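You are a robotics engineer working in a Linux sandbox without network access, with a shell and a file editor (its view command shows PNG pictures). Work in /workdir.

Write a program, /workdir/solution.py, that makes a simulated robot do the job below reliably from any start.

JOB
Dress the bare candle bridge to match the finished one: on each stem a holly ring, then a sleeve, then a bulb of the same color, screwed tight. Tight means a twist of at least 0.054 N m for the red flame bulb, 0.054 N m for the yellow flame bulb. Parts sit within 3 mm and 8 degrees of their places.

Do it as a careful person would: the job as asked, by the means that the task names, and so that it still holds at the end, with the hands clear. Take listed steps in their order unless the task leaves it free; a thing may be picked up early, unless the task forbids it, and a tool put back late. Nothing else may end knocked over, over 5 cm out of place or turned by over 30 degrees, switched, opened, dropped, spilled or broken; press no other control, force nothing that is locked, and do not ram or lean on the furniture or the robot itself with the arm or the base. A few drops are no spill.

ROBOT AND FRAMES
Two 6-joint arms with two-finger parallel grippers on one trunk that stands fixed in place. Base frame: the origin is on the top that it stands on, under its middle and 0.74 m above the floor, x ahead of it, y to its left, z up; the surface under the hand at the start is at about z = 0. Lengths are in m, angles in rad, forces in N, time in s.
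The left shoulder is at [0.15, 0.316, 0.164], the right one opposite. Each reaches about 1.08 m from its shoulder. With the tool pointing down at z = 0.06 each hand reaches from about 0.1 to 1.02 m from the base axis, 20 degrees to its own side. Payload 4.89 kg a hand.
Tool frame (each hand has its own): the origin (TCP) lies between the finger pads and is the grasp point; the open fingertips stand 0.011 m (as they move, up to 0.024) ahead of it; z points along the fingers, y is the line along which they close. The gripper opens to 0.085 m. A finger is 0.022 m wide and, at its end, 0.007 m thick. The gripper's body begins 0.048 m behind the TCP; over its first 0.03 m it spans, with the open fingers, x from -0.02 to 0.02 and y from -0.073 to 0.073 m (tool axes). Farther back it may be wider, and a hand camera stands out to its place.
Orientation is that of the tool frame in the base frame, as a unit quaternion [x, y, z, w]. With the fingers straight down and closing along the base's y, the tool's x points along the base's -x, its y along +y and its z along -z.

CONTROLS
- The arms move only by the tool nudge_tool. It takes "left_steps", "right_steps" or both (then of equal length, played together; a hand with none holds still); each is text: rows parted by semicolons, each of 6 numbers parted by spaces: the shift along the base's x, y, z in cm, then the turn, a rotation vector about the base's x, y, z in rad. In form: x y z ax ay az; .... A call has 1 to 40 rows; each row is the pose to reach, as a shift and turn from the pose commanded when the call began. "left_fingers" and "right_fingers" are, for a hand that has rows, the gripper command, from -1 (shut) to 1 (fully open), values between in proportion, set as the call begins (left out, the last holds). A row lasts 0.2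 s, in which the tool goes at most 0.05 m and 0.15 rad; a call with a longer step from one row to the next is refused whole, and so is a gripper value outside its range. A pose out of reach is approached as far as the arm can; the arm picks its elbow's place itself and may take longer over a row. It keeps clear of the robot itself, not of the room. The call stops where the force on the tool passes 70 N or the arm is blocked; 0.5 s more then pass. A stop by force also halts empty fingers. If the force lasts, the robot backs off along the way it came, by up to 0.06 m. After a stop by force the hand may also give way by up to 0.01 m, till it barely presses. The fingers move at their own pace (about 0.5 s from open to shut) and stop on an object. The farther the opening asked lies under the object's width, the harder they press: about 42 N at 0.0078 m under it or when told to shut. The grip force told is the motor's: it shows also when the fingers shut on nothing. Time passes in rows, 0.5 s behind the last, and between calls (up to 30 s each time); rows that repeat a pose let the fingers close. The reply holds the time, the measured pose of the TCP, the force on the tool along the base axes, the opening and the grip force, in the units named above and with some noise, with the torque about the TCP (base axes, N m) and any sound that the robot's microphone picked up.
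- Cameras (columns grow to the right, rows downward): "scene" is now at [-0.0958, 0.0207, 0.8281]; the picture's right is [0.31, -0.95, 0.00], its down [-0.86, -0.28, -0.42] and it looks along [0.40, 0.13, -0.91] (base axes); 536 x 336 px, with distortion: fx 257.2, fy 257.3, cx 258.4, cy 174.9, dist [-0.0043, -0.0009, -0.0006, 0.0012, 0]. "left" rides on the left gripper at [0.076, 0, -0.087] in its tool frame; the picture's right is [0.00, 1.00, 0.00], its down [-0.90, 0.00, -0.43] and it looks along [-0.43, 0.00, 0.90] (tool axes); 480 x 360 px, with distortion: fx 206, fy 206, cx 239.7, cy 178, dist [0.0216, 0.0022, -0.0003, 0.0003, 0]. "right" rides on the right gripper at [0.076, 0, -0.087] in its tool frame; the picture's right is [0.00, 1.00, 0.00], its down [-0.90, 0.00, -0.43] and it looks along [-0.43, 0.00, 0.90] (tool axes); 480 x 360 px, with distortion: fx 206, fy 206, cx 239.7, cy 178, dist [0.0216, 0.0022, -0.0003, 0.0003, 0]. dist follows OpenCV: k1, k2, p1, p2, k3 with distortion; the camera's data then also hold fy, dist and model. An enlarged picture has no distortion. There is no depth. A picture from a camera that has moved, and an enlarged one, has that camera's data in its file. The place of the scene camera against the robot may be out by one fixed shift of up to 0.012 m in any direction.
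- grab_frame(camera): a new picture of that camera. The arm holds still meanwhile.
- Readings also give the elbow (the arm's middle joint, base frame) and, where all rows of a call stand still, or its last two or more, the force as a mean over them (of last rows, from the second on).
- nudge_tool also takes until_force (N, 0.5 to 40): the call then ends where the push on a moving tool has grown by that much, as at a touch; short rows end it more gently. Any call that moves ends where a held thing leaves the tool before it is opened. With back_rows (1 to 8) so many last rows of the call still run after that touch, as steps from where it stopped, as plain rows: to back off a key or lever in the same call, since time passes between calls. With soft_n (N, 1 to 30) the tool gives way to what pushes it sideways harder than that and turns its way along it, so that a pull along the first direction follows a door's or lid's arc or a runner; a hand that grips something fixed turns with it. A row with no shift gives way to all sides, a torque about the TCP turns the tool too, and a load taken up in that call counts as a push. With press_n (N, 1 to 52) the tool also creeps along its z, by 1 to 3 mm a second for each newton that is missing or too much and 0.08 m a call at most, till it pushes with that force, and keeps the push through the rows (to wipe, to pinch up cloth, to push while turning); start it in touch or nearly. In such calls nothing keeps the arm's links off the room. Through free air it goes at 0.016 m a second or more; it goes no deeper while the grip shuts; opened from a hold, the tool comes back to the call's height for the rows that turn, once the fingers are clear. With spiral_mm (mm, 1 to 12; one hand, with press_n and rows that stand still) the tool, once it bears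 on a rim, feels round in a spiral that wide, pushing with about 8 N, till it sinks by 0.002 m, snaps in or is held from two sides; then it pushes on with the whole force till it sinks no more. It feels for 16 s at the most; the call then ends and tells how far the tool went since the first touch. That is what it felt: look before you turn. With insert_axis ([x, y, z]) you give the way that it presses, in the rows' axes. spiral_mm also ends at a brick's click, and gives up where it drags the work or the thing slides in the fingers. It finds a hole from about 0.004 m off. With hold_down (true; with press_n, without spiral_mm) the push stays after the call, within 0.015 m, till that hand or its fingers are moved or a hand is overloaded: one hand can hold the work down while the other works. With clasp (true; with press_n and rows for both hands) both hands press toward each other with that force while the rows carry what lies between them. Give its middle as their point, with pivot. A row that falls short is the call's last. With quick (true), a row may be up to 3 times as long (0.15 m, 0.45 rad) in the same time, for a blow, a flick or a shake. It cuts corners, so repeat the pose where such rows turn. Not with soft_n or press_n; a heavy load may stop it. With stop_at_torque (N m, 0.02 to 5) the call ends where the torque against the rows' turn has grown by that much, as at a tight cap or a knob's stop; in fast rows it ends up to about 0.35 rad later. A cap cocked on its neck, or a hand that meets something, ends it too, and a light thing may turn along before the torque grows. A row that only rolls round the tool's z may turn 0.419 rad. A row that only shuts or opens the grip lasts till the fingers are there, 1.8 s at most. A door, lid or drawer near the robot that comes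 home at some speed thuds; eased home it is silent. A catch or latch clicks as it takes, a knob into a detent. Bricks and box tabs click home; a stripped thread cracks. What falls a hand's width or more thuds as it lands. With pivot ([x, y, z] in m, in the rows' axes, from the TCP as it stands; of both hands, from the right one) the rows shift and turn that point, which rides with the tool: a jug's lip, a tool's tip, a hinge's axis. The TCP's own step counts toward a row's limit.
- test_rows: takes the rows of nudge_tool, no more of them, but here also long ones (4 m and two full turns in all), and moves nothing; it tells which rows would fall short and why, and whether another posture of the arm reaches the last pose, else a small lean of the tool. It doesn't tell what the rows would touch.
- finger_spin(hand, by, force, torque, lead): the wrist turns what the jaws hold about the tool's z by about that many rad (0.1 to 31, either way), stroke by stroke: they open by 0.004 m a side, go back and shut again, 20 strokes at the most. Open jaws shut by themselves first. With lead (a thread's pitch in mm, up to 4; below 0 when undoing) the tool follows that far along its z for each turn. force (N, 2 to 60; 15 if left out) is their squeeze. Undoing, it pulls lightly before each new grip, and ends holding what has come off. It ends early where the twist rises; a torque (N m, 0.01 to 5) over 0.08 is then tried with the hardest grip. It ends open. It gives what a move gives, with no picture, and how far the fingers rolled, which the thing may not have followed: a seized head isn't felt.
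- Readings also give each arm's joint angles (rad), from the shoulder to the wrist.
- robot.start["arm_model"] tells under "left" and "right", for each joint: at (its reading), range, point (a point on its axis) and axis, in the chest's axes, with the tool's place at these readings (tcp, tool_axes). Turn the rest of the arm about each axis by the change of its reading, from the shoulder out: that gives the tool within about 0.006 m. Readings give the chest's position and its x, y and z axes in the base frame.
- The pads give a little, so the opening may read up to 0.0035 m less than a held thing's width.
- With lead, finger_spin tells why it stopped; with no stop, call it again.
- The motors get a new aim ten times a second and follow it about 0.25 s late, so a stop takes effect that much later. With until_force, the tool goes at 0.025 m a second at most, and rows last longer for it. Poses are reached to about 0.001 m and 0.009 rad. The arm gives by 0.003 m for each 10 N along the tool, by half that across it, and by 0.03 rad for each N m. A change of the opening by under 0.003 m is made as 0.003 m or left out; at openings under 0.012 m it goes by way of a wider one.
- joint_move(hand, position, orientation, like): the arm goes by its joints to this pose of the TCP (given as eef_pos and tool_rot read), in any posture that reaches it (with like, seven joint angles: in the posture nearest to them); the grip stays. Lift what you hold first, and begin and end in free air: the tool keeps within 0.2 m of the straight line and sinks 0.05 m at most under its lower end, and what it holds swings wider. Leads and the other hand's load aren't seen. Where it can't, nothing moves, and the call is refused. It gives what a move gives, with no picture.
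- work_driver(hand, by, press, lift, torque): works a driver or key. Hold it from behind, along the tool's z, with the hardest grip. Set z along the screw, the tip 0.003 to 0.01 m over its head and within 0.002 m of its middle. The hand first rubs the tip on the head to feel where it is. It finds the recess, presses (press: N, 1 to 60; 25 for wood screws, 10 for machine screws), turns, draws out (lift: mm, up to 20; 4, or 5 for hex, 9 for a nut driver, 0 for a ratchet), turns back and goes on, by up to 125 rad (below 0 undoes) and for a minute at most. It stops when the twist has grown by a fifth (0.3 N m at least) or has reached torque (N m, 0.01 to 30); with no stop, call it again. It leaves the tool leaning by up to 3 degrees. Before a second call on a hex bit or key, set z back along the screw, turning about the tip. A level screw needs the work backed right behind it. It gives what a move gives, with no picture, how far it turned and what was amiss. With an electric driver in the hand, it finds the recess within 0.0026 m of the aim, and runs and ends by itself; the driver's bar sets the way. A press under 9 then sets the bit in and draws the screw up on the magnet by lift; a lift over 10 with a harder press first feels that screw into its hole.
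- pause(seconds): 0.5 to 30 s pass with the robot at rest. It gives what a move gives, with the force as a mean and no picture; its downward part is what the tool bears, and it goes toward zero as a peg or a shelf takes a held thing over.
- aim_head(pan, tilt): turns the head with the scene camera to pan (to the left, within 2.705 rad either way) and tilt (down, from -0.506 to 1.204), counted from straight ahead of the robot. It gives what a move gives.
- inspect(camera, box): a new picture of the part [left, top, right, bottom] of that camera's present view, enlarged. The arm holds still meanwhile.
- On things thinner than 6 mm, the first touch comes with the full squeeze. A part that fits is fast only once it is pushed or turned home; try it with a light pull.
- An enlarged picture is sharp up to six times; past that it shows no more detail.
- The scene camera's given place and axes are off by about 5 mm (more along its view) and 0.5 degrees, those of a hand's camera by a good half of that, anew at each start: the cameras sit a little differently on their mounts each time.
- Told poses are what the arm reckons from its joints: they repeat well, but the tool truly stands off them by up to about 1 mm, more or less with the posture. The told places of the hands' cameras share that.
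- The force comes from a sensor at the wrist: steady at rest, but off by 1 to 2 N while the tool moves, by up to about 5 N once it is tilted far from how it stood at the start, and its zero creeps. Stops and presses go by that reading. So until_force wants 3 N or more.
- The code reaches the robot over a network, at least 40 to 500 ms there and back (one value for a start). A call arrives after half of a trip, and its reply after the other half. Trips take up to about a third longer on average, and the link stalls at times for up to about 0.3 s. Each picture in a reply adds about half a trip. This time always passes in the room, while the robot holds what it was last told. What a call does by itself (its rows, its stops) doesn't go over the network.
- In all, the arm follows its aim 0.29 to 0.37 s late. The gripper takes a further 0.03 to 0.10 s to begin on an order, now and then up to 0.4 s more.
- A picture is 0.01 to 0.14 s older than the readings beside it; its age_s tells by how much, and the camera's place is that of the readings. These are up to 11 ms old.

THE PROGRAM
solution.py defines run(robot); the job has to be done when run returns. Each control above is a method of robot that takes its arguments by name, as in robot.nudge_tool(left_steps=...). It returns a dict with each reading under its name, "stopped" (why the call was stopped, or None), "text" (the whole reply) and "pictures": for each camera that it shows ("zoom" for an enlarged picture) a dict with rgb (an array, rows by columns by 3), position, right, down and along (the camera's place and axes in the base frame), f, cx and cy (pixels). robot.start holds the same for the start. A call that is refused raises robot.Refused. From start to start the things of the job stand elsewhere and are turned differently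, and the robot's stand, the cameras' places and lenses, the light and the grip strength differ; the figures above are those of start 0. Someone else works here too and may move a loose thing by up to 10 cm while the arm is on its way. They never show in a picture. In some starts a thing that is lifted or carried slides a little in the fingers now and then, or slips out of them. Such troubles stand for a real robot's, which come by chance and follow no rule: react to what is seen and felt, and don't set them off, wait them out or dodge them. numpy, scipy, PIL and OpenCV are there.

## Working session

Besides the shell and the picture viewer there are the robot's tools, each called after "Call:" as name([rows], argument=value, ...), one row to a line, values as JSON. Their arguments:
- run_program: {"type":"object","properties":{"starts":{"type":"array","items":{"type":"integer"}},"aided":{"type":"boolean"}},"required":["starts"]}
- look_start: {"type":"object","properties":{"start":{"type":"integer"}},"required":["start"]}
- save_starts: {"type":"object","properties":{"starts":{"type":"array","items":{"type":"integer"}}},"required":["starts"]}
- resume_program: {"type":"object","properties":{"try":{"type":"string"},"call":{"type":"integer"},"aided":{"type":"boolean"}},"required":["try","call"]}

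Start 0 reads:
time_s: 0.0
left_eef_pos: [0.4382, 0.5691, 0.35]
left_tool_rot: [0.001, 1.0, 0.0, 0.0]
left_wrist_force: [0.0, 0.0, 0.0]
left_torque: [0.0, 0.0, 0.0]
left_finger_gap: 0.0853
left_gripper_force: 0.1
left_joint angles: [-0.712, -0.257, 0.0, 1.784, 1.529, 1.571, -0.712]
left_elbow: [-0.017, 0.344, 0.575]
right_eef_pos: [0.3854, 0.0509, 0.3146]
right_tool_rot: [0.001, 1.0, 0.0, 0.0]
right_wrist_force: [0.0, 0.0, 0.0]
right_torque: [0.0, 0.0, 0.0]
right_finger_gap: 0.0853
right_gripper_force: 0.1
right_joint angles: [0.73, 0.154, 0.0, 1.487, 1.641, 1.571, 0.731]
right_elbow: [0.104, -0.3709, 0.5839]
chest position: [-0.0001, -0.0001, 0.164]
chest axes: [[1.0, -0.0004, 0.0], [0.0004, 1.0, 0.0], [0.0, 0.0, 1.0]]
head pan, tilt: [0.311, 1.133]
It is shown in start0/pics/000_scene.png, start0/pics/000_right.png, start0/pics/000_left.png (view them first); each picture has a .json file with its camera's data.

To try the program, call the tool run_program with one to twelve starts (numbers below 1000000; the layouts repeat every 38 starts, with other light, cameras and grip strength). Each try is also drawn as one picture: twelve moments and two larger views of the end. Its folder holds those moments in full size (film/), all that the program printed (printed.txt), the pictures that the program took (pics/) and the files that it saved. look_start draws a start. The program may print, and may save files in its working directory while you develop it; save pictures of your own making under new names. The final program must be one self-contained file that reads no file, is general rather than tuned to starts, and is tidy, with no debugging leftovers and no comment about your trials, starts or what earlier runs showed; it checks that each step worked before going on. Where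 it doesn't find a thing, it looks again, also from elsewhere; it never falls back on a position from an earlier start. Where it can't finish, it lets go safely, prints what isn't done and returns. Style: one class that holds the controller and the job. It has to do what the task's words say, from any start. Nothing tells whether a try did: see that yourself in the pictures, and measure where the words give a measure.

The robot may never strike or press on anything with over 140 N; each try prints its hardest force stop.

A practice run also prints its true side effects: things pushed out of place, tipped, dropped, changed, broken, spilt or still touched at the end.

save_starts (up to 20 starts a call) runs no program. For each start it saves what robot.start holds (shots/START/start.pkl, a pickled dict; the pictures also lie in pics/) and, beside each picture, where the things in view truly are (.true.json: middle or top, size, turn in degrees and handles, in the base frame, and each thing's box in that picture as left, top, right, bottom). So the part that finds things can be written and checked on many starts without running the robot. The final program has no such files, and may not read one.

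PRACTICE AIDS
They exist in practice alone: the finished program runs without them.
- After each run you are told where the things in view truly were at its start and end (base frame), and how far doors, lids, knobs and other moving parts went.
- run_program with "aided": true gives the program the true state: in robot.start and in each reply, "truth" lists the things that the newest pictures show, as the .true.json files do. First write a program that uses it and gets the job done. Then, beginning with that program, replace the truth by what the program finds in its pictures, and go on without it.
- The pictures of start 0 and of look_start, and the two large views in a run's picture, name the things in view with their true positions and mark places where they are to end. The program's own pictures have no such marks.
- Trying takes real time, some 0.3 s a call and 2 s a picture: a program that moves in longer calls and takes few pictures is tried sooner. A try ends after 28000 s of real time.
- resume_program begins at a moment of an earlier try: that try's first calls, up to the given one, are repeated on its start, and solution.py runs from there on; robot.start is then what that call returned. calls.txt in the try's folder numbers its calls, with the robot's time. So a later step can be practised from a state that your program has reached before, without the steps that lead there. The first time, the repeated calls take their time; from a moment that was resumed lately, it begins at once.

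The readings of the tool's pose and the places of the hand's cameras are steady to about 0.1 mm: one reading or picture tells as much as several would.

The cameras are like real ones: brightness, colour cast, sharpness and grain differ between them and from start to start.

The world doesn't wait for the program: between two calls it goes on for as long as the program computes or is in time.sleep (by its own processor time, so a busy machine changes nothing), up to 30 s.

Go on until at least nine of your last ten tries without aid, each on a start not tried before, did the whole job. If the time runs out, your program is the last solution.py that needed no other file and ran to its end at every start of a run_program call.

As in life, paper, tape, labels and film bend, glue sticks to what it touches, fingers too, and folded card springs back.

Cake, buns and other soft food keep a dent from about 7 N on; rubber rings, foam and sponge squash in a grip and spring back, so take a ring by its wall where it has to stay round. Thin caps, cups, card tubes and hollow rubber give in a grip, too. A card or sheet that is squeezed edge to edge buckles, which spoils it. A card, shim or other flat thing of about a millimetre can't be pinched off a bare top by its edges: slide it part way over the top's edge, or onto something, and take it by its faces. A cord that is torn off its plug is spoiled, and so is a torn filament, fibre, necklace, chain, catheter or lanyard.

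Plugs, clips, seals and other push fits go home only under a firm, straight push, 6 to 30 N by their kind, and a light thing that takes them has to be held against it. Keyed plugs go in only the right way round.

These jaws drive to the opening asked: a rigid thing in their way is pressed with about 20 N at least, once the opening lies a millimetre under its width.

```bash
cd /workdir; ls -laR . | head -50; cat start0/pics/*.json; nproc; free -g; python3 -c "import sys, numpy, scipy, cv2; print(sys.version, numpy.__version__, scipy.__version__, cv2.__version__)"; pip list 2>/dev/null
```

```text
.:
total 16
drwxr-xr-x  4 agent agent 4096 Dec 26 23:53 .
drwxr-xr-x 22 root  root  4096 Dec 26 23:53 ..
drwxr-xr-x  2 agent agent 4096 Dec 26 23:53 pics
drwxr-xr-x  3 agent agent 4096 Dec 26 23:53 start0

./pics:
total 8
drwxr-xr-x 2 agent agent 4096 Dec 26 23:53 .
drwxr-xr-x 4 agent agent 4096 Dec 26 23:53 ..

./start0:
total 12
drwxr-xr-x 3 agent agent 4096 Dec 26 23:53 .
drwxr-xr-x 4 agent agent 4096 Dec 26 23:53 ..
drwxr-xr-x 2 agent agent 4096 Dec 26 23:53 pics

./start0/pics:
total 768
drwxr-xr-x 2 agent agent   4096 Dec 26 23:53 .
drwxr-xr-x 3 agent agent   4096 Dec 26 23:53 ..
-rw-r--r-- 1 agent agent    271 Jan  1  1970 000_left.json
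-rw-r--r-- 1 agent agent 239050 Jan  1  1970 000_left.png
-rw-r--r-- 1 agent agent    273 Jan  1  1970 000_right.json
-rw-r--r-- 1 agent agent 241826 Jan  1  1970 000_right.png
-rw-r--r-- 1 agent agent    279 Jan  1  1970 000_scene.json
-rw-r--r-- 1 agent agent 276245 Jan  1  1970 000_scene.png
{"position": [0.362, 0.57, 0.4364], "right": [0.002, 1.0, -0.0006], "down": [0.9024, -0.0015, 0.4308], "along": [0.4308, -0.0014, -0.9024], "f": 206.0, "cx": 239.7, "cy": 178.0, "fy": 206.0, "dist": [0.0216, 0.0022, -0.0003, 0.0003, 0], "model": "radial", "age_s": 0.042}{"position": [0.3087, 0.051, 0.4006], "right": [0.0023, 1.0, -0.0002], "down": [0.9021, -0.002, 0.4314], "along": [0.4314, -0.0012, -0.9021], "f": 206.0, "cx": 239.7, "cy": 178.0, "fy": 206.0, "dist": [0.0216, 0.0022, -0.0003, 0.0003, 0], "model": "radial", "age_s": 0.042}{"position": [-0.0958, 0.0207, 0.8281], "right": [0.3053, -0.9522, 0.0], "down": [-0.8621, -0.2764, -0.4248], "along": [0.4045, 0.1297, -0.9053], "f": 257.2, "cx": 258.4, "cy": 174.9, "fy": 257.3, "dist": [-0.0043, -0.0009, -0.0006, 0.0012, 0], "model": "radial", "age_s": 0.056}2
               total        used        free      shared  buff/cache   available
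Mem:               3           0           3           0           0           3
Swap:              0           0           0
3.13.15 (main, Aug  5 2026, 12:25:43) [GCC 15.3.0] 2.3.5 1.16.1 4.12.0
```

View /workdir/start0/pics/000_scene.png

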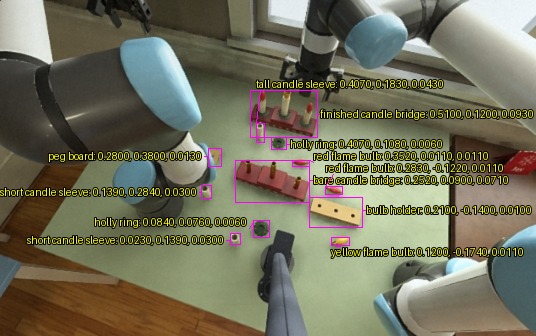

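View /workdir/start0/pics/000_right.png

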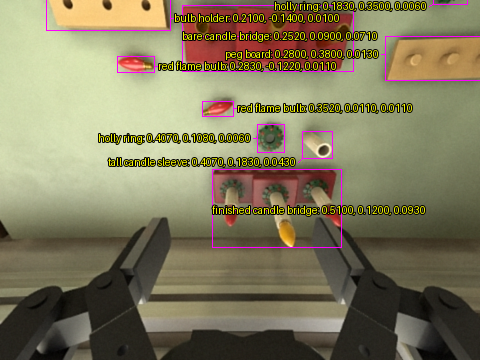

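View /workdir/start0/pics/000_left.png

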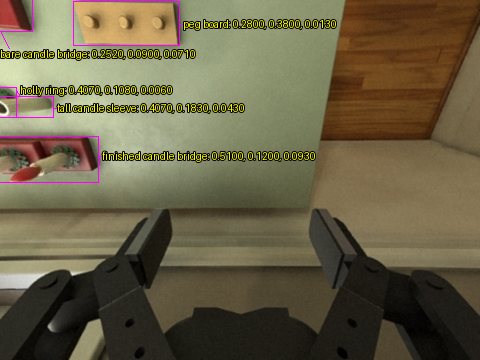

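Call:
save_starts(starts=[0,1,2,3,4,5,6,7,8,9,10,11,12,13,14,15,16,17,18,19])

```text
shots/0: start.pkl, pics/000_scene.true.json, pics/000_right.true.json, pics/000_left.true.json
shots/1: start.pkl, pics/000_scene.true.json, pics/000_right.true.json, pics/000_left.true.json
shots/2: start.pkl, pics/000_scene.true.json, pics/000_right.true.json, pics/000_left.true.json
shots/3: start.pkl, pics/000_scene.true.json, pics/000_right.true.json, pics/000_left.true.json
shots/4: start.pkl, pics/000_scene.true.json, pics/000_right.true.json, pics/000_left.true.json
shots/5: start.pkl, pics/000_scene.true.json, pics/000_right.true.json, pics/000_left.true.json
shots/6: start.pkl, pics/000_scene.true.json, pics/000_right.true.json, pics/000_left.true.json
shots/7: start.pkl, pics/000_scene.true.json, pics/000_right.true.json, pics/000_left.true.json
shots/8: start.pkl, pics/000_scene.true.json, pics/000_right.true.json, pics/000_left.true.json
shots/9: start.pkl, pics/000_scene.true.json, pics/000_right.true.json, pics/000_left.true.json
shots/10: start.pkl, pics/000_scene.true.json, pics/000_right.true.json, pics/000_left.true.json
shots/11: start.pkl, pics/000_scene.true.json, pics/000_right.true.json, pics/000_left.true.json
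shots/12: start.pkl, pics/000_scene.true.json, pics/000_right.true.json, pics/000_left.true.json
shots/13: start.pkl, pics/000_scene.true.json, pics/000_right.true.json, pics/000_left.true.json
shots/14: start.pkl, pics/000_scene.true.json, pics/000_right.true.json, pics/000_left.true.json
shots/15: start.pkl, pics/000_scene.true.json, pics/000_right.true.json, pics/000_left.true.json
shots/16: start.pkl, pics/000_scene.true.json, pics/000_right.true.json, pics/000_left.true.json
shots/17: start.pkl, pics/000_scene.true.json, pics/000_right.true.json, pics/000_left.true.json
shots/18: start.pkl, pics/000_scene.true.json, pics/000_right.true.json, pics/000_left.true.json
shots/19: start.pkl, pics/000_scene.true.json, pics/000_right.true.json, pics/000_left.true.json
```

Call:
look_start(start=1)

```text
time_s: 0.0
left_eef_pos: [0.5871, 0.5104, 0.2681]
left_tool_rot: [0.002, 1.0, -0.001, 0.0]
left_wrist_force: [0.0, 0.0, 0.0]
left_torque: [0.0, 0.0, 0.0]
left_finger_gap: 0.0852
left_gripper_force: 0.1
left_joint angles: [-0.424, 0.079, 0.0, 1.691, 1.77, 1.569, -0.428]
left_elbow: [0.0931, 0.427, 0.5879]
right_eef_pos: [0.561, -0.0253, 0.3125]
right_tool_rot: [0.0, 1.0, 0.0, 0.001]
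right_wrist_force: [0.0, 0.0, 0.0]
right_torque: [0.0, 0.0, 0.0]
right_finger_gap: 0.0852
right_gripper_force: 0.0
right_joint angles: [0.456, 0.314, 0.0, 1.292, 1.606, 1.571, 0.456]
right_elbow: [0.1749, -0.3559, 0.5681]
chest position: [-0.0002, -0.0001, 0.1639]
chest axes: [[1.0, 0.0, 0.0], [0.0, 1.0, 0.0], [0.0, 0.0, 1.0]]
head pan, tilt: [0.119, 1.129]
pictures: runs/002_start1/pics/000_scene.png, runs/002_start1/pics/000_right.png, runs/002_start1/pics/000_left.png
```

Call:
save_starts(starts=[20,21,22,23,24,25,26,27,28,29,30,31,32,33,34,35,36,37])

```text
shots/20: start.pkl, pics/000_scene.true.json, pics/000_right.true.json, pics/000_left.true.json
shots/21: start.pkl, pics/000_scene.true.json, pics/000_right.true.json, pics/000_left.true.json
shots/22: start.pkl, pics/000_scene.true.json, pics/000_right.true.json, pics/000_left.true.json
shots/23: start.pkl, pics/000_scene.true.json, pics/000_right.true.json, pics/000_left.true.json
shots/24: start.pkl, pics/000_scene.true.json, pics/000_right.true.json, pics/000_left.true.json
shots/25: start.pkl, pics/000_scene.true.json, pics/000_right.true.json, pics/000_left.true.json
shots/26: start.pkl, pics/000_scene.true.json, pics/000_right.true.json, pics/000_left.true.json
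shots/27: start.pkl, pics/000_scene.true.json, pics/000_right.true.json, pics/000_left.true.json
shots/28: start.pkl, pics/000_scene.true.json, pics/000_right.true.json, pics/000_left.true.json
shots/29: start.pkl, pics/000_scene.true.json, pics/000_right.true.json, pics/000_left.true.json
shots/30: start.pkl, pics/000_scene.true.json, pics/000_right.true.json, pics/000_left.true.json
shots/31: start.pkl, pics/000_scene.true.json, pics/000_right.true.json, pics/000_left.true.json
shots/32: start.pkl, pics/000_scene.true.json, pics/000_right.true.json, pics/000_left.true.json
shots/33: start.pkl, pics/000_scene.true.json, pics/000_right.true.json, pics/000_left.true.json
shots/34: start.pkl, pics/000_scene.true.json, pics/000_right.true.json, pics/000_left.true.json
shots/35: start.pkl, pics/000_scene.true.json, pics/000_right.true.json, pics/000_left.true.json
shots/36: start.pkl, pics/000_scene.true.json, pics/000_right.true.json, pics/000_left.true.json
shots/37: start.pkl, pics/000_scene.true.json, pics/000_right.true.json, pics/000_left.true.json
```

```bash
cd /workdir; ls shots/0 shots/0/pics; cat shots/0/pics/000_scene.true.json; python3 -c "
import pickle
d=pickle.load(open('shots/0/start.pkl','rb'))
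for k,v in d.items():
    if k=='pictures':
        for c,p in v.items(): print(c,{a:(b.shape if a=='rgb' else b) for a,b in p.items()})
    else: print(k,repr(v))
"
```

```text
shots/0:
pics
start.pkl

shots/0/pics:
000_left.json
000_left.png
000_left.true.json
000_right.json
000_right.png
000_right.true.json
000_scene.json
000_scene.png
000_scene.true.json
{"time_s": 0.0, "things": [{"name": "bare candle bridge", "centre": [0.252, 0.09, 0.071], "size": [0.25, 0.072, 0.142], "yaw": -92.0, "tilt": 0, "foot_top_z": [0.0, 0.142], "box": [235, 160, 309, 202]}, {"name": "holly ring", "centre": [0.183, 0.35, 0.006], "size": [0.05, 0.05, 0.012], "yaw": 178.0, "tilt": 0, "foot_top_z": [0.0, 0.012]}, {"name": "short candle sleeve", "centre": [0.139, 0.284, 0.03], "size": [0.024, 0.024, 0.06], "yaw": 103.0, "tilt": 0, "foot_top_z": [0.0, 0.06], "box": [201, 185, 211, 198]}, {"name": "holly ring", "centre": [0.084, 0.076, 0.006], "size": [0.05, 0.05, 0.012], "yaw": -19.0, "tilt": 0, "foot_top_z": [0.0, 0.012], "box": [253, 220, 269, 237]}, {"name": "tall candle sleeve", "centre": [0.407, 0.183, 0.043], "size": [0.024, 0.024, 0.085], "yaw": 55.0, "tilt": 0, "foot_top_z": [0.0, 0.085], "box": [256, 123, 264, 142]}, {"name": "holly ring", "centre": [0.407, 0.108, 0.006], "size": [0.05, 0.05, 0.012], "yaw": -20.0, "tilt": 0, "foot_top_z": [0.0, 0.012], "box": [271, 137, 286, 149]}, {"name": "short candle sleeve", "centre": [0.023, 0.139, 0.03], "size": [0.024, 0.024, 0.06], "yaw": -35.0, "tilt": 0, "foot_top_z": [0.0, 0.06], "box": [230, 233, 240, 244]}, {"name": "red flame bulb", "centre": [0.283, -0.122, 0.011], "size": [0.022, 0.022, 0.057], "yaw": 86.0, "tilt": 90, "foot_top_z": [0.0, 0.022], "box": [325, 186, 342, 194]}, {"name": "yellow flame bulb", "centre": [0.12, -0.174, 0.011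], "size": [0.022, 0.022, 0.057], "yaw": 127.0, "tilt": 90, "foot_top_z": [0.0, 0.022], "box": [331, 237, 349, 245]}, {"name": "red flame bulb", "centre": [0.352, 0.011, 0.011], "size": [0.022, 0.022, 0.057], "yaw": -163.0, "tilt": 90, "foot_top_z": [-0.003, 0.024], "box": [292, 160, 309, 166]}, {"name": "finished candle bridge", "centre": [0.51, 0.12, 0.093], "size": [0.25, 0.072, 0.186], "yaw": -90.0, "tilt": 0, "foot_top_z": [0.0, 0.186], "box": [250, 90, 317, 137]}, {"name": "bulb holder", "centre": [0.21, -0.14, 0.01], "size": [0.16, 0.05, 0.02], "yaw": -90.0, "tilt": 0, "foot_top_z": [0.0, 0.02], "box": [309, 197, 362, 227]}, {"name": "peg board", "centre": [0.28, 0.38, 0.013], "size": [0.16, 0.056, 0.026], "yaw": -90.0, "tilt": 0, "foot_top_z": [0.0, 0.026], "box": [208, 148, 221, 166]}]}stopped None
text 'time_s: 0.0\nleft_eef_pos: [0.4382, 0.5691, 0.35]\nleft_tool_rot: [0.001, 1.0, 0.0, 0.0]\nleft_wrist_force: [0.0, 0.0, 0.0]\nleft_torque: [0.0, 0.0, 0.0]\nleft_finger_gap: 0.0853\nleft_gripper_force: 0.1\nleft_joint angles: [-0.712, -0.257, 0.0, 1.784, 1.529, 1.571, -0.712]\nleft_elbow: [-0.017, 0.344, 0.575]\nright_eef_pos: [0.3854, 0.0509, 0.3146]\nright_tool_rot: [0.001, 1.0, 0.0, 0.0]\nright_wrist_force: [0.0, 0.0, 0.0]\nright_torque: [0.0, 0.0, 0.0]\nright_finger_gap: 0.0853\nright_gripper_force: 0.1\nright_joint angles: [0.73, 0.154, 0.0, 1.487, 1.641, 1.571, 0.731]\nright_elbow: [0.104, -0.3709, 0.5839]\nchest position: [-0.0001, -0.0001, 0.164]\nchest axes: [[1.0, -0.0004, 0.0], [0.0004, 1.0, 0.0], [0.0, 0.0, 1.0]]\nhead pan, tilt: [0.311, 1.133]'
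time_s 0.0
left_eef_pos [0.4382, 0.5691, 0.35]
left_tool_rot [0.001, 1.0, 0.0, 0.0]
left_wrist_force [0.0, 0.0, 0.0]
left_torque [0.0, 0.0, 0.0]
left_finger_gap 0.0853
left_gripper_force 0.1
left_joint angles [-0.712, -0.257, 0.0, 1.784, 1.529, 1.571, -0.712]
left_elbow [-0.017, 0.344, 0.575]
right_eef_pos [0.3854, 0.0509, 0.3146]
right_tool_rot [0.001, 1.0, 0.0, 0.0]
right_wrist_force [0.0, 0.0, 0.0]
right_torque [0.0, 0.0, 0.0]
right_finger_gap 0.0853
right_gripper_force 0.1
right_joint angles [0.73, 0.154, 0.0, 1.487, 1.641, 1.571, 0.731]
right_elbow [0.104, -0.3709, 0.5839]
chest position [-0.0001, -0.0001, 0.164]
chest axes [[1.0, -0.0004, 0.0], [0.0004, 1.0, 0.0], [0.0, 0.0, 1.0]]
head pan, tilt [0.311, 1.133]
scene {'position': array([-0.0958,  0.0207,  0.8281]), 'right': array([ 0.3053, -0.9522,  0.    ]), 'down': array([-0.8621, -0.2764, -0.4248]), 'along': array([ 0.4045,  0.1297, -0.9053]), 'f': 257.2, 'cx': 258.4, 'cy': 174.9, 'fy': 257.3, 'dist': array([-0.0043, -0.0009, -0.0006,  0.0012,  0.    ]), 'model': 'radial', 'age_s': 0.056, 'rgb': (336, 536, 3)}
right {'position': array([0.3087, 0.051 , 0.4006]), 'right': array([ 2.3e-03,  1.0e+00, -2.0e-04]), 'down': array([ 0.9021, -0.002 ,  0.4314]), 'along': array([ 0.4314, -0.0012, -0.9021]), 'f': 206.0, 'cx': 239.7, 'cy': 178.0, 'fy': 206.0, 'dist': array([ 0.0216,  0.0022, -0.0003,  0.0003,  0.    ]), 'model': 'radial', 'age_s': 0.042, 'rgb': (360, 480, 3)}
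left {'position': array([0.362 , 0.57  , 0.4364]), 'right': array([ 2.e-03,  1.e+00, -6.e-04]), 'down': array([ 0.9024, -0.0015,  0.4308]), 'along': array([ 0.4308, -0.0014, -0.9024]), 'f': 206.0, 'cx': 239.7, 'cy': 178.0, 'fy': 206.0, 'dist': array([ 0.0216,  0.0022, -0.0003,  0.0003,  0.    ]), 'model': 'radial', 'age_s': 0.042, 'rgb': (360, 480, 3)}
arm_model {'left': {'at': [-0.71209, -0.25639, 0.0, 1.7846, 1.52821, 1.57062, -0.71262], 'range': [[-2.96706, 2.96706], [-1.65806, 1.95477], [0.0, 0.0], [0.03491, 2.86234], [-1.15192, 4.76475], [-2.96706, 2.96706], [-3.05433, 3.05433]], 'point': [[0.06, 0.42, 0.0], [0.1502, 0.3155, 0.0], [0.1502, 0.3155, 0.0], [-0.017, 0.3443, 0.4112], [0.2795, 0.6002, 0.4278], [0.3625, 0.5041, 0.4278], [0.4382, 0.5694, 0.3278]], 'axis': [[0.0, 0.0, -1.0], [-0.6534, 0.757, 0.0], [0.0, 0.0, 0.0], [-0.6534, 0.757, 0.0], [0.6534, -0.757, 0.0], [0.757, 0.6534, 0.0], [0.0, 0.0001, 1.0]], 'slides': [False, False, False, False, False, False, False], 'tcp': [0.4382, 0.5694, 0.1858], 'tool_axes': [[-1.0, 0.0006, 0.0], [0.0006, 1.0, -0.0001], [0.0, -0.0001, -1.0]]}, 'right': {'at': [0.73025, 0.15429, 0.0, 1.48632, 1.64131, 1.57115, 0.73112], 'range': [[-2.96706, 2.96706], [-1.65806, 1.95477], [0.0, 0.0], [0.03491, 2.86234], [-1.15192, 4.76475], [-2.96706, 2.96706], [-3.05433, 3.05433]], 'point': [[0.06, -0.42, 0.0], [-0.032, -0.3172, 0.0], [-0.032, -0.3172, 0.0], [0.104, -0.3712, 0.42], [0.3953, -0.1104, 0.3927], [0.3106, -0.0158, 0.3927], [0.3852, 0.051, 0.2927]], 'axis': [[0.0, 0.0, 1.0], [-0.667, 0.7451, 0.0], [0.0, 0.0, 0.0], [-0.667, 0.7451, 0.0], [0.667, -0.7451, 0.0], [-0.7451, -0.667, -0.0007], [0.0008, 0.0002, -1.0]], 'slides': [False, False, False, False, False, False, False], 'tcp': [0.3854, 0.051, 0.1507], 'tool_axes': [[-1.0, 0.0009, -0.0008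], [0.0009, 1.0, 0.0002], [0.0008, 0.0002, -1.0]]}}
```

```bash
cd /workdir; mkdir -p dev; cat > dev/lay.py <<'E'
import json,pickle
for s in range(38):
    T={}
    L=[]
    for c in ['scene','left','right']:
        for t in json.load(open(f'shots/{s}/pics/000_{c}.true.json'))['things']:
            k=(t['name'],tuple(t['centre']))
            T[k]=t
    d=pickle.load(open(f'shots/{s}/start.pkl','rb'))
    print('==',s,d['left_eef_pos'],d['right_eef_pos'],d['head pan, tilt'],d['chest position'], d['pictures']['scene']['position'])
    for k in sorted(T):
        t=T[k]
        print('   ',t['name'],t['centre'],t['size'],t['yaw'],t['tilt'],t['foot_top_z'],{a:b for a,b in t.items() if a not in('name','centre','size','yaw','tilt','foot_top_z','box')} or '')
E
python3 dev/lay.py | head -170
```

```text
== 0 [0.4382, 0.5691, 0.35] [0.3854, 0.0509, 0.3146] [0.311, 1.133] [-0.0001, -0.0001, 0.164] [-0.0958  0.0207  0.8281]
    bare candle bridge [0.252, 0.09, 0.071] [0.25, 0.072, 0.142] -92.0 0 [0.0, 0.142] 
    bulb holder [0.21, -0.14, 0.01] [0.16, 0.05, 0.02] -90.0 0 [0.0, 0.02] 
    finished candle bridge [0.51, 0.12, 0.093] [0.25, 0.072, 0.186] -90.0 0 [0.0, 0.186] 
    holly ring [0.084, 0.076, 0.006] [0.05, 0.05, 0.012] -19.0 0 [0.0, 0.012] 
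    holly ring [0.183, 0.35, 0.006] [0.05, 0.05, 0.012] 178.0 0 [0.0, 0.012] 
    holly ring [0.407, 0.108, 0.006] [0.05, 0.05, 0.012] -20.0 0 [0.0, 0.012] 
    peg board [0.28, 0.38, 0.013] [0.16, 0.056, 0.026] -90.0 0 [0.0, 0.026] 
    red flame bulb [0.283, -0.122, 0.011] [0.022, 0.022, 0.057] 86.0 90 [0.0, 0.022] 
    red flame bulb [0.352, 0.011, 0.011] [0.022, 0.022, 0.057] -163.0 90 [-0.003, 0.024] 
    short candle sleeve [0.023, 0.139, 0.03] [0.024, 0.024, 0.06] -35.0 0 [0.0, 0.06] 
    short candle sleeve [0.139, 0.284, 0.03] [0.024, 0.024, 0.06] 103.0 0 [0.0, 0.06] 
    tall candle sleeve [0.407, 0.183, 0.043] [0.024, 0.024, 0.085] 55.0 0 [0.0, 0.085] 
    yellow flame bulb [0.12, -0.174, 0.011] [0.022, 0.022, 0.057] 127.0 90 [0.0, 0.022] 
== 1 [0.5871, 0.5104, 0.2681] [0.561, -0.0253, 0.3125] [0.119, 1.129] [-0.0002, -0.0001, 0.1639] [-0.0928  0.008   0.8282]
    bare candle bridge [0.24, -0.019, 0.071] [0.25, 0.072, 0.142] -144.0 0 [0.0, 0.142] 
    finished candle bridge [0.61, -0.03, 0.093] [0.25, 0.072, 0.186] -90.0 0 [0.0, 0.186] 
    holly ring [0.292, 0.186, 0.006] [0.05, 0.05, 0.012] -76.0 0 [0.0, 0.012] 
    holly ring [0.458, -0.022, 0.006] [0.05, 0.05, 0.012] 164.0 0 [0.0, 0.012] 
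    holly ring [0.474, 0.351, 0.006] [0.05, 0.05, 0.012] -20.0 0 [0.0, 0.012] 
    peg board [0.38, 0.23, 0.013] [0.16, 0.056, 0.026] -90.0 0 [0.0, 0.026] 
    red flame bulb [0.096, -0.235, 0.011] [0.022, 0.022, 0.057] 99.0 90 [0.0, 0.022] 
    red flame bulb [0.275, -0.177, 0.011] [0.022, 0.022, 0.057] 160.0 90 [-0.003, 0.024] 
    short candle sleeve [0.134, 0.224, 0.03] [0.024, 0.024, 0.06] -53.0 0 [0.0, 0.06] 
    short candle sleeve [0.522, 0.073, 0.03] [0.024, 0.024, 0.06] -21.0 0 [0.0, 0.06] 
    tall candle sleeve [0.308, 0.346, 0.043] [0.024, 0.024, 0.085] -126.0 0 [0.0, 0.085] 
    yellow flame bulb [0.376, -0.117, 0.011] [0.022, 0.022, 0.057] 92.0 90 [0.0, 0.022] 
== 2 [0.6321, 0.1971, 0.2623] [0.5583, -0.2408, 0.29] [-0.11, 1.063] [0.0001, 0.0001, 0.1639] [-0.0873 -0.008   0.833 ]
    bare candle bridge [0.258, -0.137, 0.071] [0.25, 0.072, 0.142] 172.0 0 [0.0, 0.142] 
    bulb holder [0.269, -0.321, 0.01] [0.16, 0.05, 0.02] -114.0 0 [0.0, 0.02] 
    finished candle bridge [0.61, -0.08, 0.093] [0.25, 0.072, 0.186] -90.0 0 [0.0, 0.186] 
    holly ring [0.272, 0.183, 0.006] [0.05, 0.05, 0.012] -23.0 0 [0.0, 0.012] 
    holly ring [0.358, 0.325, 0.006] [0.05, 0.05, 0.012] -132.0 0 [0.0, 0.012] 
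    holly ring [0.528, 0.227, 0.006] [0.05, 0.05, 0.012] 76.0 0 [0.0, 0.012] 
    peg board [0.38, 0.18, 0.013] [0.16, 0.056, 0.026] -90.0 0 [0.0, 0.026] 
    red flame bulb [0.242, -0.266, 0.011] [0.022, 0.022, 0.057] -164.0 90 [-0.003, 0.024] 
    red flame bulb [0.41, -0.452, 0.011] [0.022, 0.022, 0.057] -140.0 90 [0.0, 0.022] 
    short candle sleeve [0.201, 0.025, 0.03] [0.024, 0.024, 0.06] 145.0 0 [0.0, 0.06] 
    short candle sleeve [0.455, 0.132, 0.03] [0.024, 0.024, 0.06] 116.0 0 [0.0, 0.06] 
    tall candle sleeve [0.331, 0.349, 0.043] [0.024, 0.024, 0.085] -85.0 0 [0.0, 0.085] 
    yellow flame bulb [0.406, -0.267, 0.011] [0.022, 0.022, 0.057] -124.0 90 [0.0, 0.022] 
== 3 [0.5499, 0.1164, 0.312] [0.642, -0.4617, 0.2887] [0.037, 1.129] [0.0, 0.0001, 0.1641] [-0.0923  0.0026  0.8283]
    bare candle bridge [0.369, -0.096, 0.071] [0.25, 0.072, 0.142] 68.0 0 [0.0, 0.142] 
    finished candle bridge [0.56, -0.13, 0.093] [0.25, 0.072, 0.186] -90.0 0 [0.0, 0.186] 
    holly ring [0.128, 0.233, 0.006] [0.05, 0.05, 0.012] -45.0 0 [0.0, 0.012] 
    holly ring [0.148, 0.074, 0.006] [0.05, 0.05, 0.012] 26.0 0 [0.0, 0.012] 
    holly ring [0.229, -0.034, 0.006] [0.05, 0.05, 0.012] 8.0 0 [0.0, 0.012] 
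    peg board [0.33, 0.13, 0.013] [0.16, 0.056, 0.026] -90.0 0 [0.0, 0.026] 
    red flame bulb [0.346, -0.291, 0.011] [0.022, 0.022, 0.057] -138.0 90 [-0.003, 0.024] 
    short candle sleeve [0.097, -0.118, 0.03] [0.024, 0.024, 0.06] -88.0 0 [0.0, 0.06] 
    short candle sleeve [0.116, -0.05, 0.03] [0.024, 0.024, 0.06] 54.0 0 [0.0, 0.06] 
    tall candle sleeve [0.237, 0.131, 0.043] [0.024, 0.024, 0.085] 18.0 0 [0.0, 0.085] 
    yellow flame bulb [0.217, -0.159, 0.011] [0.022, 0.022, 0.057] 77.0 90 [0.0, 0.022] 
== 4 [0.6023, 0.2655, 0.2718] [0.5464, -0.125, 0.3338] [0.035, 1.103] [-0.0, -0.0, 0.1639] [-0.0901  0.0024  0.83  ]
    bare candle bridge [0.277, -0.043, 0.071] [0.25, 0.072, 0.142] -169.0 0 [0.0, 0.142] 
    finished candle bridge [0.61, -0.08, 0.093] [0.25, 0.072, 0.186] -90.0 0 [0.0, 0.186] 
    holly ring [0.141, 0.183, 0.006] [0.05, 0.05, 0.012] 69.0 0 [0.0, 0.012] 
    holly ring [0.191, 0.36, 0.006] [0.05, 0.05, 0.012] 31.0 0 [0.0, 0.012] 
    holly ring [0.486, 0.331, 0.006] [0.05, 0.05, 0.012] 53.0 0 [0.0, 0.012] 
    peg board [0.327, 0.156, 0.013] [0.16, 0.056, 0.026] -76.0 0 [0.0, 0.026] 
    red flame bulb [0.161, -0.159, 0.011] [0.022, 0.022, 0.057] -43.0 90 [0.0, 0.022] 
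    red flame bulb [0.379, -0.3, 0.011] [0.022, 0.022, 0.057] 78.0 90 [0.0, 0.022] 
    short candle sleeve [0.105, 0.032, 0.03] [0.024, 0.024, 0.06] -121.0 0 [0.0, 0.06] 
    short candle sleeve [0.582, 0.146, 0.03] [0.024, 0.024, 0.06] 145.0 0 [0.0, 0.06] 
    tall candle sleeve [0.248, 0.255, 0.011] [0.024, 0.024, 0.085] 62.0 90 [-0.005, 0.028] 
    yellow flame bulb [0.327, -0.147, 0.011] [0.022, 0.022, 0.057] -133.0 90 [0.0, 0.022] 
== 5 [0.5531, 0.0927, 0.3323] [0.5463, -0.3369, 0.268] [-0.161, 1.098] [0.0, 0.0001, 0.164] [-0.0905 -0.0113  0.8304]
    bare candle bridge [0.37, -0.165, 0.071] [0.25, 0.072, 0.142] -178.0 0 [0.0, 0.142] 
    bulb holder [0.26, -0.39, 0.01] [0.16, 0.05, 0.02] -90.0 0 [0.0, 0.02] 
    finished candle bridge [0.56, -0.13, 0.093] [0.25, 0.072, 0.186] -90.0 0 [0.0, 0.186] 
    holly ring [0.182, 0.25, 0.006] [0.05, 0.05, 0.012] 32.0 0 [0.0, 0.012] 
    holly ring [0.204, 0.153, 0.006] [0.05, 0.05, 0.012] -11.0 0 [0.0, 0.012] 
    holly ring [0.234, -0.068, 0.006] [0.05, 0.05, 0.012] 108.0 0 [0.0, 0.012] 
    peg board [0.33, 0.13, 0.013] [0.16, 0.056, 0.026] -90.0 0 [0.0, 0.026] 
    red flame bulb [0.194, -0.297, 0.011] [0.022, 0.022, 0.057] -84.0 90 [0.0, 0.022] 
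    short candle sleeve [0.176, -0.001, 0.03] [0.024, 0.024, 0.06] -158.0 0 [0.0, 0.06] 
    short candle sleeve [0.441, 0.215, 0.03] [0.024, 0.024, 0.06] 5.0 0 [0.0, 0.06] 
    tall candle sleeve [0.306, -0.087, 0.043] [0.024, 0.024, 0.085] 10.0 0 [0.0, 0.085] 
    yellow flame bulb [0.144, -0.201, 0.011] [0.022, 0.022, 0.057] -20.0 90 [0.0, 0.022] 
== 6 [0.5463, 0.5492, 0.2718] [0.5579, -0.0577, 0.2819] [0.052, 1.086] [-0.0001, -0.0, 0.164] [-0.0888  0.0038  0.8313]
    bare candle bridge [0.402, 0.154, 0.071] [0.25, 0.072, 0.142] -160.0 0 [0.0, 0.142] 
    bulb holder [0.31, -0.19, 0.01] [0.16, 0.05, 0.02] -90.0 0 [0.0, 0.02] 
    finished candle bridge [0.61, 0.07, 0.093] [0.25, 0.072, 0.186] -90.0 0 [0.0, 0.186] 
    holly ring [0.194, 0.192, 0.006] [0.05, 0.05, 0.012] 50.0 0 [0.0, 0.012] 
    holly ring [0.297, -0.03, 0.006] [0.05, 0.05, 0.012] -97.0 0 [0.0, 0.012] 
    holly ring [0.449, 0.458, 0.006] [0.05, 0.05, 0.012] 7.0 0 [0.0, 0.012] 
    peg board [0.38, 0.33, 0.013] [0.16, 0.056, 0.026] -90.0 0 [0.0, 0.026] 
    red flame bulb [0.136, 0.033, 0.011] [0.022, 0.022, 0.057] 67.0 90 [0.0, 0.022] 
    red flame bulb [0.442, -0.333, 0.011] [0.022, 0.022, 0.057] 52.0 90 [0.0, 0.022] 
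    short candle sleeve [0.141, 0.105, 0.03] [0.024, 0.024, 0.06] 32.0 0 [0.0, 0.06] 
    short candle sleeve [0.454, 0.339, 0.03] [0.024, 0.024, 0.06] 171.0 0 [0.0, 0.06] 
    tall candle sleeve [0.323, 0.288, 0.043] [0.024, 0.024, 0.085] 75.0 0 [0.0, 0.085] 
    yellow flame bulb [0.397, -0.255, 0.011] [0.022, 0.022, 0.057] 69.0 90 [0.0, 0.022] 
== 7 [0.5932, 0.43, 0.2589] [0.4745, 0.0044, 0.289] [-0.047, 1.138] [-0.0001, 0.0001, 0.164] [-0.0931 -0.0032  0.8277]
    bare candle bridge [0.255, -0.028, 0.071] [0.25, 0.072, 0.142] -7.0 0 [0.0, 0.142] 
    bulb holder [0.31, -0.24, 0.01] [0.16, 0.05, 0.02] -90.0 0 [0.0, 0.02] 
    finished candle bridge [0.61, 0.02, 0.093] [0.25, 0.072, 0.186] -90.0 0 [0.0, 0.186] 
    holly ring [0.242, 0.222, 0.006] [0.05, 0.05, 0.012] -177.0 0 [0.0, 0.012] 
    holly ring [0.482, 0.425, 0.006] [0.05, 0.05, 0.012] -47.0 0 [0.0, 0.012] 
    peg board [0.38, 0.28, 0.013] [0.16, 0.056, 0.026] -90.0 0 [0.0, 0.026] 
    red flame bulb [0.355, -0.393, 0.011] [0.022, 0.022, 0.057] -170.0 90 [-0.003, 0.025] 
    red flame bulb [0.467, -0.288, 0.011] [0.022, 0.022, 0.057] 3.0 90 [0.0, 0.022] 
    short candle sleeve [0.279, 0.322, 0.03] [0.024, 0.024, 0.06] -125.0 0 [0.0, 0.06] 
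    short candle sleeve [0.295, 0.41, 0.03] [0.024, 0.024, 0.06] -111.0 0 [0.0, 0.06] 
    tall candle sleeve [0.386, 0.143, 0.043] [0.024, 0.024, 0.085] 165.0 0 [0.0, 0.085] 
    yellow flame bulb [0.149, -0.3, 0.011] [0.022, 0.022, 0.057] -57.0 90 [0.0, 0.022] 
== 8 [0.5351, 0.1685, 0.2684] [0.5176, -0.2179, 0.3394] [0.286, 1.044] [-0.0001, 0.0001, 0.164] [-0.0883  0.0212  0.8345]
    bare candle bridge [0.354, -0.066, 0.071] [0.25, 0.072, 0.142] -89.0 0 [0.0, 0.142] 
    bulb holder [0.31, -0.34, 0.01] [0.16, 0.05, 0.02] -90.0 0 [0.0, 0.02] 
    finished candle bridge [0.61, -0.08, 0.093] [0.25, 0.072, 0.186] -90.0 0 [0.0, 0.186] 
    holly ring [0.183, 0.055, 0.006] [0.05, 0.05, 0.012] -144.0 0 [0.0, 0.012] 
    holly ring [0.241, 0.386, 0.006] [0.05, 0.05, 0.012] 144.0 0 [0.0, 0.012] 
    holly ring [0.3, 0.271, 0.006] [0.05, 0.05, 0.012] -3.0 0 [0.0, 0.012] 
    peg board [0.38, 0.18, 0.013] [0.16, 0.056, 0.026] -90.0 0 [0.0, 0.026] 
    red flame bulb [0.209, -0.143, 0.011] [0.022, 0.022, 0.057] -177.0 90 [-0.003, 0.024] 
    red flame bulb [0.276, -0.107, 0.011] [0.022, 0.022, 0.057] -80.0 90 [0.0, 0.022] 
    short candle sleeve [0.422, 0.121, 0.03] [0.024, 0.024, 0.06] 107.0 0 [0.0, 0.06] 
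    short candle sleeve [0.484, 0.102, 0.03] [0.024, 0.024, 0.06] 50.0 0 [0.0, 0.06] 
    tall candle sleeve [0.486, 0.01, 0.043] [0.024, 0.024, 0.085] 130.0 0 [0.0, 0.085] 
    yellow flame bulb [0.447, -0.127, 0.011] [0.022, 0.022, 0.057] 83.0 90 [0.0, 0.022] 
== 9 [0.5744, 0.2675, 0.2617] [0.6848, -0.2698, 0.2633] [0.38, 1.159] [0.0001, -0.0, 0.1643] [-0.0995  0.0242  0.8263]
    bare candle bridge [0.28, -0.13, 0.071] [0.25, 0.072, 0.142] -90.0 0 [0.0, 0.142] 
    finished candle bridge [0.56, -0.13, 0.093] [0.25, 0.072, 0.186] -90.0 0 [0.0, 0.186] 
    holly ring [0.097, -0.147, 0.006] [0.05, 0.05, 0.012] 125.0 0 [0.0, 0.012] 
    holly ring [0.107, -0.041, 0.006] [0.05, 0.05, 0.012] -154.0 0 [0.0, 0.012] 
    holly ring [0.286, 0.047, 0.006] [0.05, 0.05, 0.012] 4.0 0 [0.0, 0.012] 
    peg board [0.243, 0.186, 0.013] [0.16, 0.056, 0.026] -95.0 0 [0.0, 0.026] 
    red flame bulb [0.194, -0.066, 0.011] [0.022, 0.022, 0.057] 41.0 90 [0.0, 0.022] 
    red flame bulb [0.382, -0.229, 0.011] [0.022, 0.022, 0.057] -40.0 90 [0.0, 0.022] 
    short candle sleeve [0.317, 0.244, 0.011] [0.024, 0.024, 0.06] -98.0 90 [-0.003, 0.026] 
    short candle sleeve [0.383, -0.092, 0.03] [0.024, 0.024, 0.06] -90.0 0 [0.0, 0.06] 
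    tall candle sleeve [0.109, 0.215, 0.043] [0.024, 0.024, 0.085] -123.0 0 [0.0, 0.085] 
    yellow flame bulb [0.391, -0.157, 0.011] [0.022, 0.022, 0.057] -175.0 90 [0.0, 0.022] 
== 10 [0.4648, 0.095, 0.3522] [0.5436, -0.2953, 0.3107] [-0.164, 1.1] [0.0, -0.0, 0.1639] [-0.0908 -0.0115  0.8302]
    bare candle bridge [0.41, -0.27, 0.071] [0.25, 0.072, 0.142] 114.0 0 [0.0, 0.142] 
    bulb holder [0.26, -0.39, 0.01] [0.16, 0.05, 0.02] -90.0 0 [0.0, 0.02] 
    finished candle bridge [0.56, -0.13, 0.093] [0.25, 0.072, 0.186] -90.0 0 [0.0, 0.186] 
    holly ring [0.148, -0.088, 0.006] [0.05, 0.05, 0.012] -144.0 0 [0.0, 0.012] 
    holly ring [0.238, -0.137, 0.006] [0.05, 0.05, 0.012] -166.0 0 [0.0, 0.012] 
    holly ring [0.443, -0.068, 0.006] [0.05, 0.05, 0.012] -46.0 0 [0.0, 0.012] 
    peg board [0.33, 0.13, 0.013] [0.16, 0.056, 0.026] -90.0 0 [0.0, 0.026] 
    red flame bulb [0.063, -0.225, 0.011] [0.022, 0.022, 0.057] -173.0 90 [0.0, 0.022] 
    red flame bulb [0.178, -0.301, 0.011] [0.022, 0.022, 0.057] -138.0 90 [-0.003, 0.024] 
    short candle sleeve [0.165, 0.032, 0.03] [0.024, 0.024, 0.06] 50.0 0 [0.0, 0.06] 
    short candle sleeve [0.213, 0.148, 0.03] [0.024, 0.024, 0.06] -116.0 0 [0.0, 0.06] 
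    tall candle sleeve [0.232, 0.286, 0.043] [0.024, 0.024, 0.085] -46.0 0 [0.0, 0.085] 
    yellow flame bulb [0.289, -0.214, 0.011] [0.022, 0.022, 0.057] -57.0 90 [0.0, 0.022] 
== 11 [0.5575, 0.3283, 0.3496] [0.5935, -0.2192, 0.3297] [-0.154, 1.159] [-0.0, 0.0, 0.164] [-0.0956 -0.0099  0.8262]
    bare candle bridge [0.248, -0.075, 0.071] [0.25, 0.072, 0.142] 117.0 0 [0.0, 0.142] 
    bulb holder [0.31, -0.34, 0.01] [0.16, 0.05, 0.02] -90.0 0 [0.0, 0.02] 
    finished candle bridge [0.61, -0.08, 0.093] [0.25, 0.072, 0.186] -90.0 0 [0.0, 0.186] 
    holly ring [0.214, 0.271, 0.006] [0.05, 0.05, 0.012] 93.0 0 [0.0, 0.012] 
    holly ring [0.23, 0.18, 0.006] [0.05, 0.05, 0.012] 162.0 0 [0.0, 0.012] 
    holly ring [0.398, -0.168, 0.006] [0.05, 0.05, 0.012] 10.0 0 [0.0, 0.012] 
    peg board [0.38, 0.18, 0.013] [0.16, 0.056, 0.026] -90.0 0 [0.0, 0.026] 
    red flame bulb [0.193, -0.29, 0.011] [0.022, 0.022, 0.057] -19.0 90 [-0.004, 0.027] 
    red flame bulb [0.433, -0.276, 0.011] [0.022, 0.022, 0.057] -73.0 90 [0.0, 0.022] 
    short candle sleeve [0.434, 0.012, 0.03] [0.024, 0.024, 0.06] 159.0 0 [0.0, 0.06] 
    tall candle sleeve [0.112, 0.188, 0.043] [0.024, 0.024, 0.085] -140.0 0 [0.0, 0.085] 
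    yellow flame bulb [0.096, -0.143, 0.011] [0.022, 0.022, 0.057] -118.0 90 [0.0, 0.022] 
== 12 [0.6538, 0.2892, 0.2722] [0.5287, -0.1867, 0.2992] [-0.075, 1.037] [0.0001, 0.0001, 0.1642] [-0.085  -0.0057  0.8348]
    bare candle bridge [0.315, 0.014, 0.071] [0.25, 0.072, 0.142] -84.0 0 [0.0, 0.142] 
    bulb holder [0.31, -0.24, 0.01] [0.16, 0.05, 0.02] -90.0 0 [0.0, 0.02] 
    finished candle bridge [0.61, 0.02, 0.093] [0.25, 0.072, 0.186] -90.0 0 [0.0, 0.186] 
    holly ring [0.215, 0.315, 0.006] [0.05, 0.05, 0.012] 63.0 0 [0.0, 0.012] 
    holly ring [0.418, 0.106, 0.006] [0.05, 0.05, 0.012] 27.0 0 [0.0, 0.012] 
    holly ring [0.468, 0.316, 0.006] [0.05, 0.05, 0.012] -25.0 0 [0.0, 0.012] 
    peg board [0.38, 0.28, 0.013] [0.16, 0.056, 0.026] -90.0 0 [0.0, 0.026] 
    red flame bulb [0.192, -0.23, 0.011] [0.022, 0.022, 0.057] 47.0 90 [0.0, 0.022] 
    red flame bulb [0.5, -0.128, 0.011] [0.022, 0.022, 0.057] 75.0 90 [-0.003, 0.024] Traceback (most recent call last):
  File "/workdir/dev/lay.py", line 13, in <module>
    print('   ',t['name'],t['centre'],t['size'],t['yaw'],t['tilt'],t['foot_top_z'],{a:b for a,b in t.items() if a not in('name','centre','size','yaw','tilt','foot_top_z','box')} or '')
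    ~~~~~^^^^^^^^^^^^^^^^^^^^^^^^^^^^^^^^^^^^^^^^^^^^^^^^^^^^^^^^^^^^^^^^^^^^^^^^^^^^^^^^^^^^^^^^^^^^^^^^^^^^^^^^^^^^^^^^^^^^^^^^^^^^^^^^^^^^^^^^^^^^^^^^^^^^^^^^^^^^^^^^^^^^^^^^^^^^^^^
BrokenPipeError: [Errno 32] Broken pipe
```

```bash
cd /workdir; cat > dev/mont.py <<'E'
import sys,pickle,numpy as np,cv2
a,b=int(sys.argv[1]),int(sys.argv[2])
ims=[]
for s in range(a,b):
    d=pickle.load(open(f'shots/{s}/start.pkl','rb'))
    im=d['pictures']['scene']['rgb'][:,:,::-1].copy()
    cv2.putText(im,str(s),(5,20),0,0.7,(0,255,255),2)
    ims.append(im)
while len(ims)%3: ims.append(ims[0]*0)
cv2.imwrite('dev/m.png',np.vstack([np.hstack(ims[i:i+3]) for i in range(0,len(ims),3)]))
E
python3 dev/mont.py 0 12
```

```text
(no output)
```

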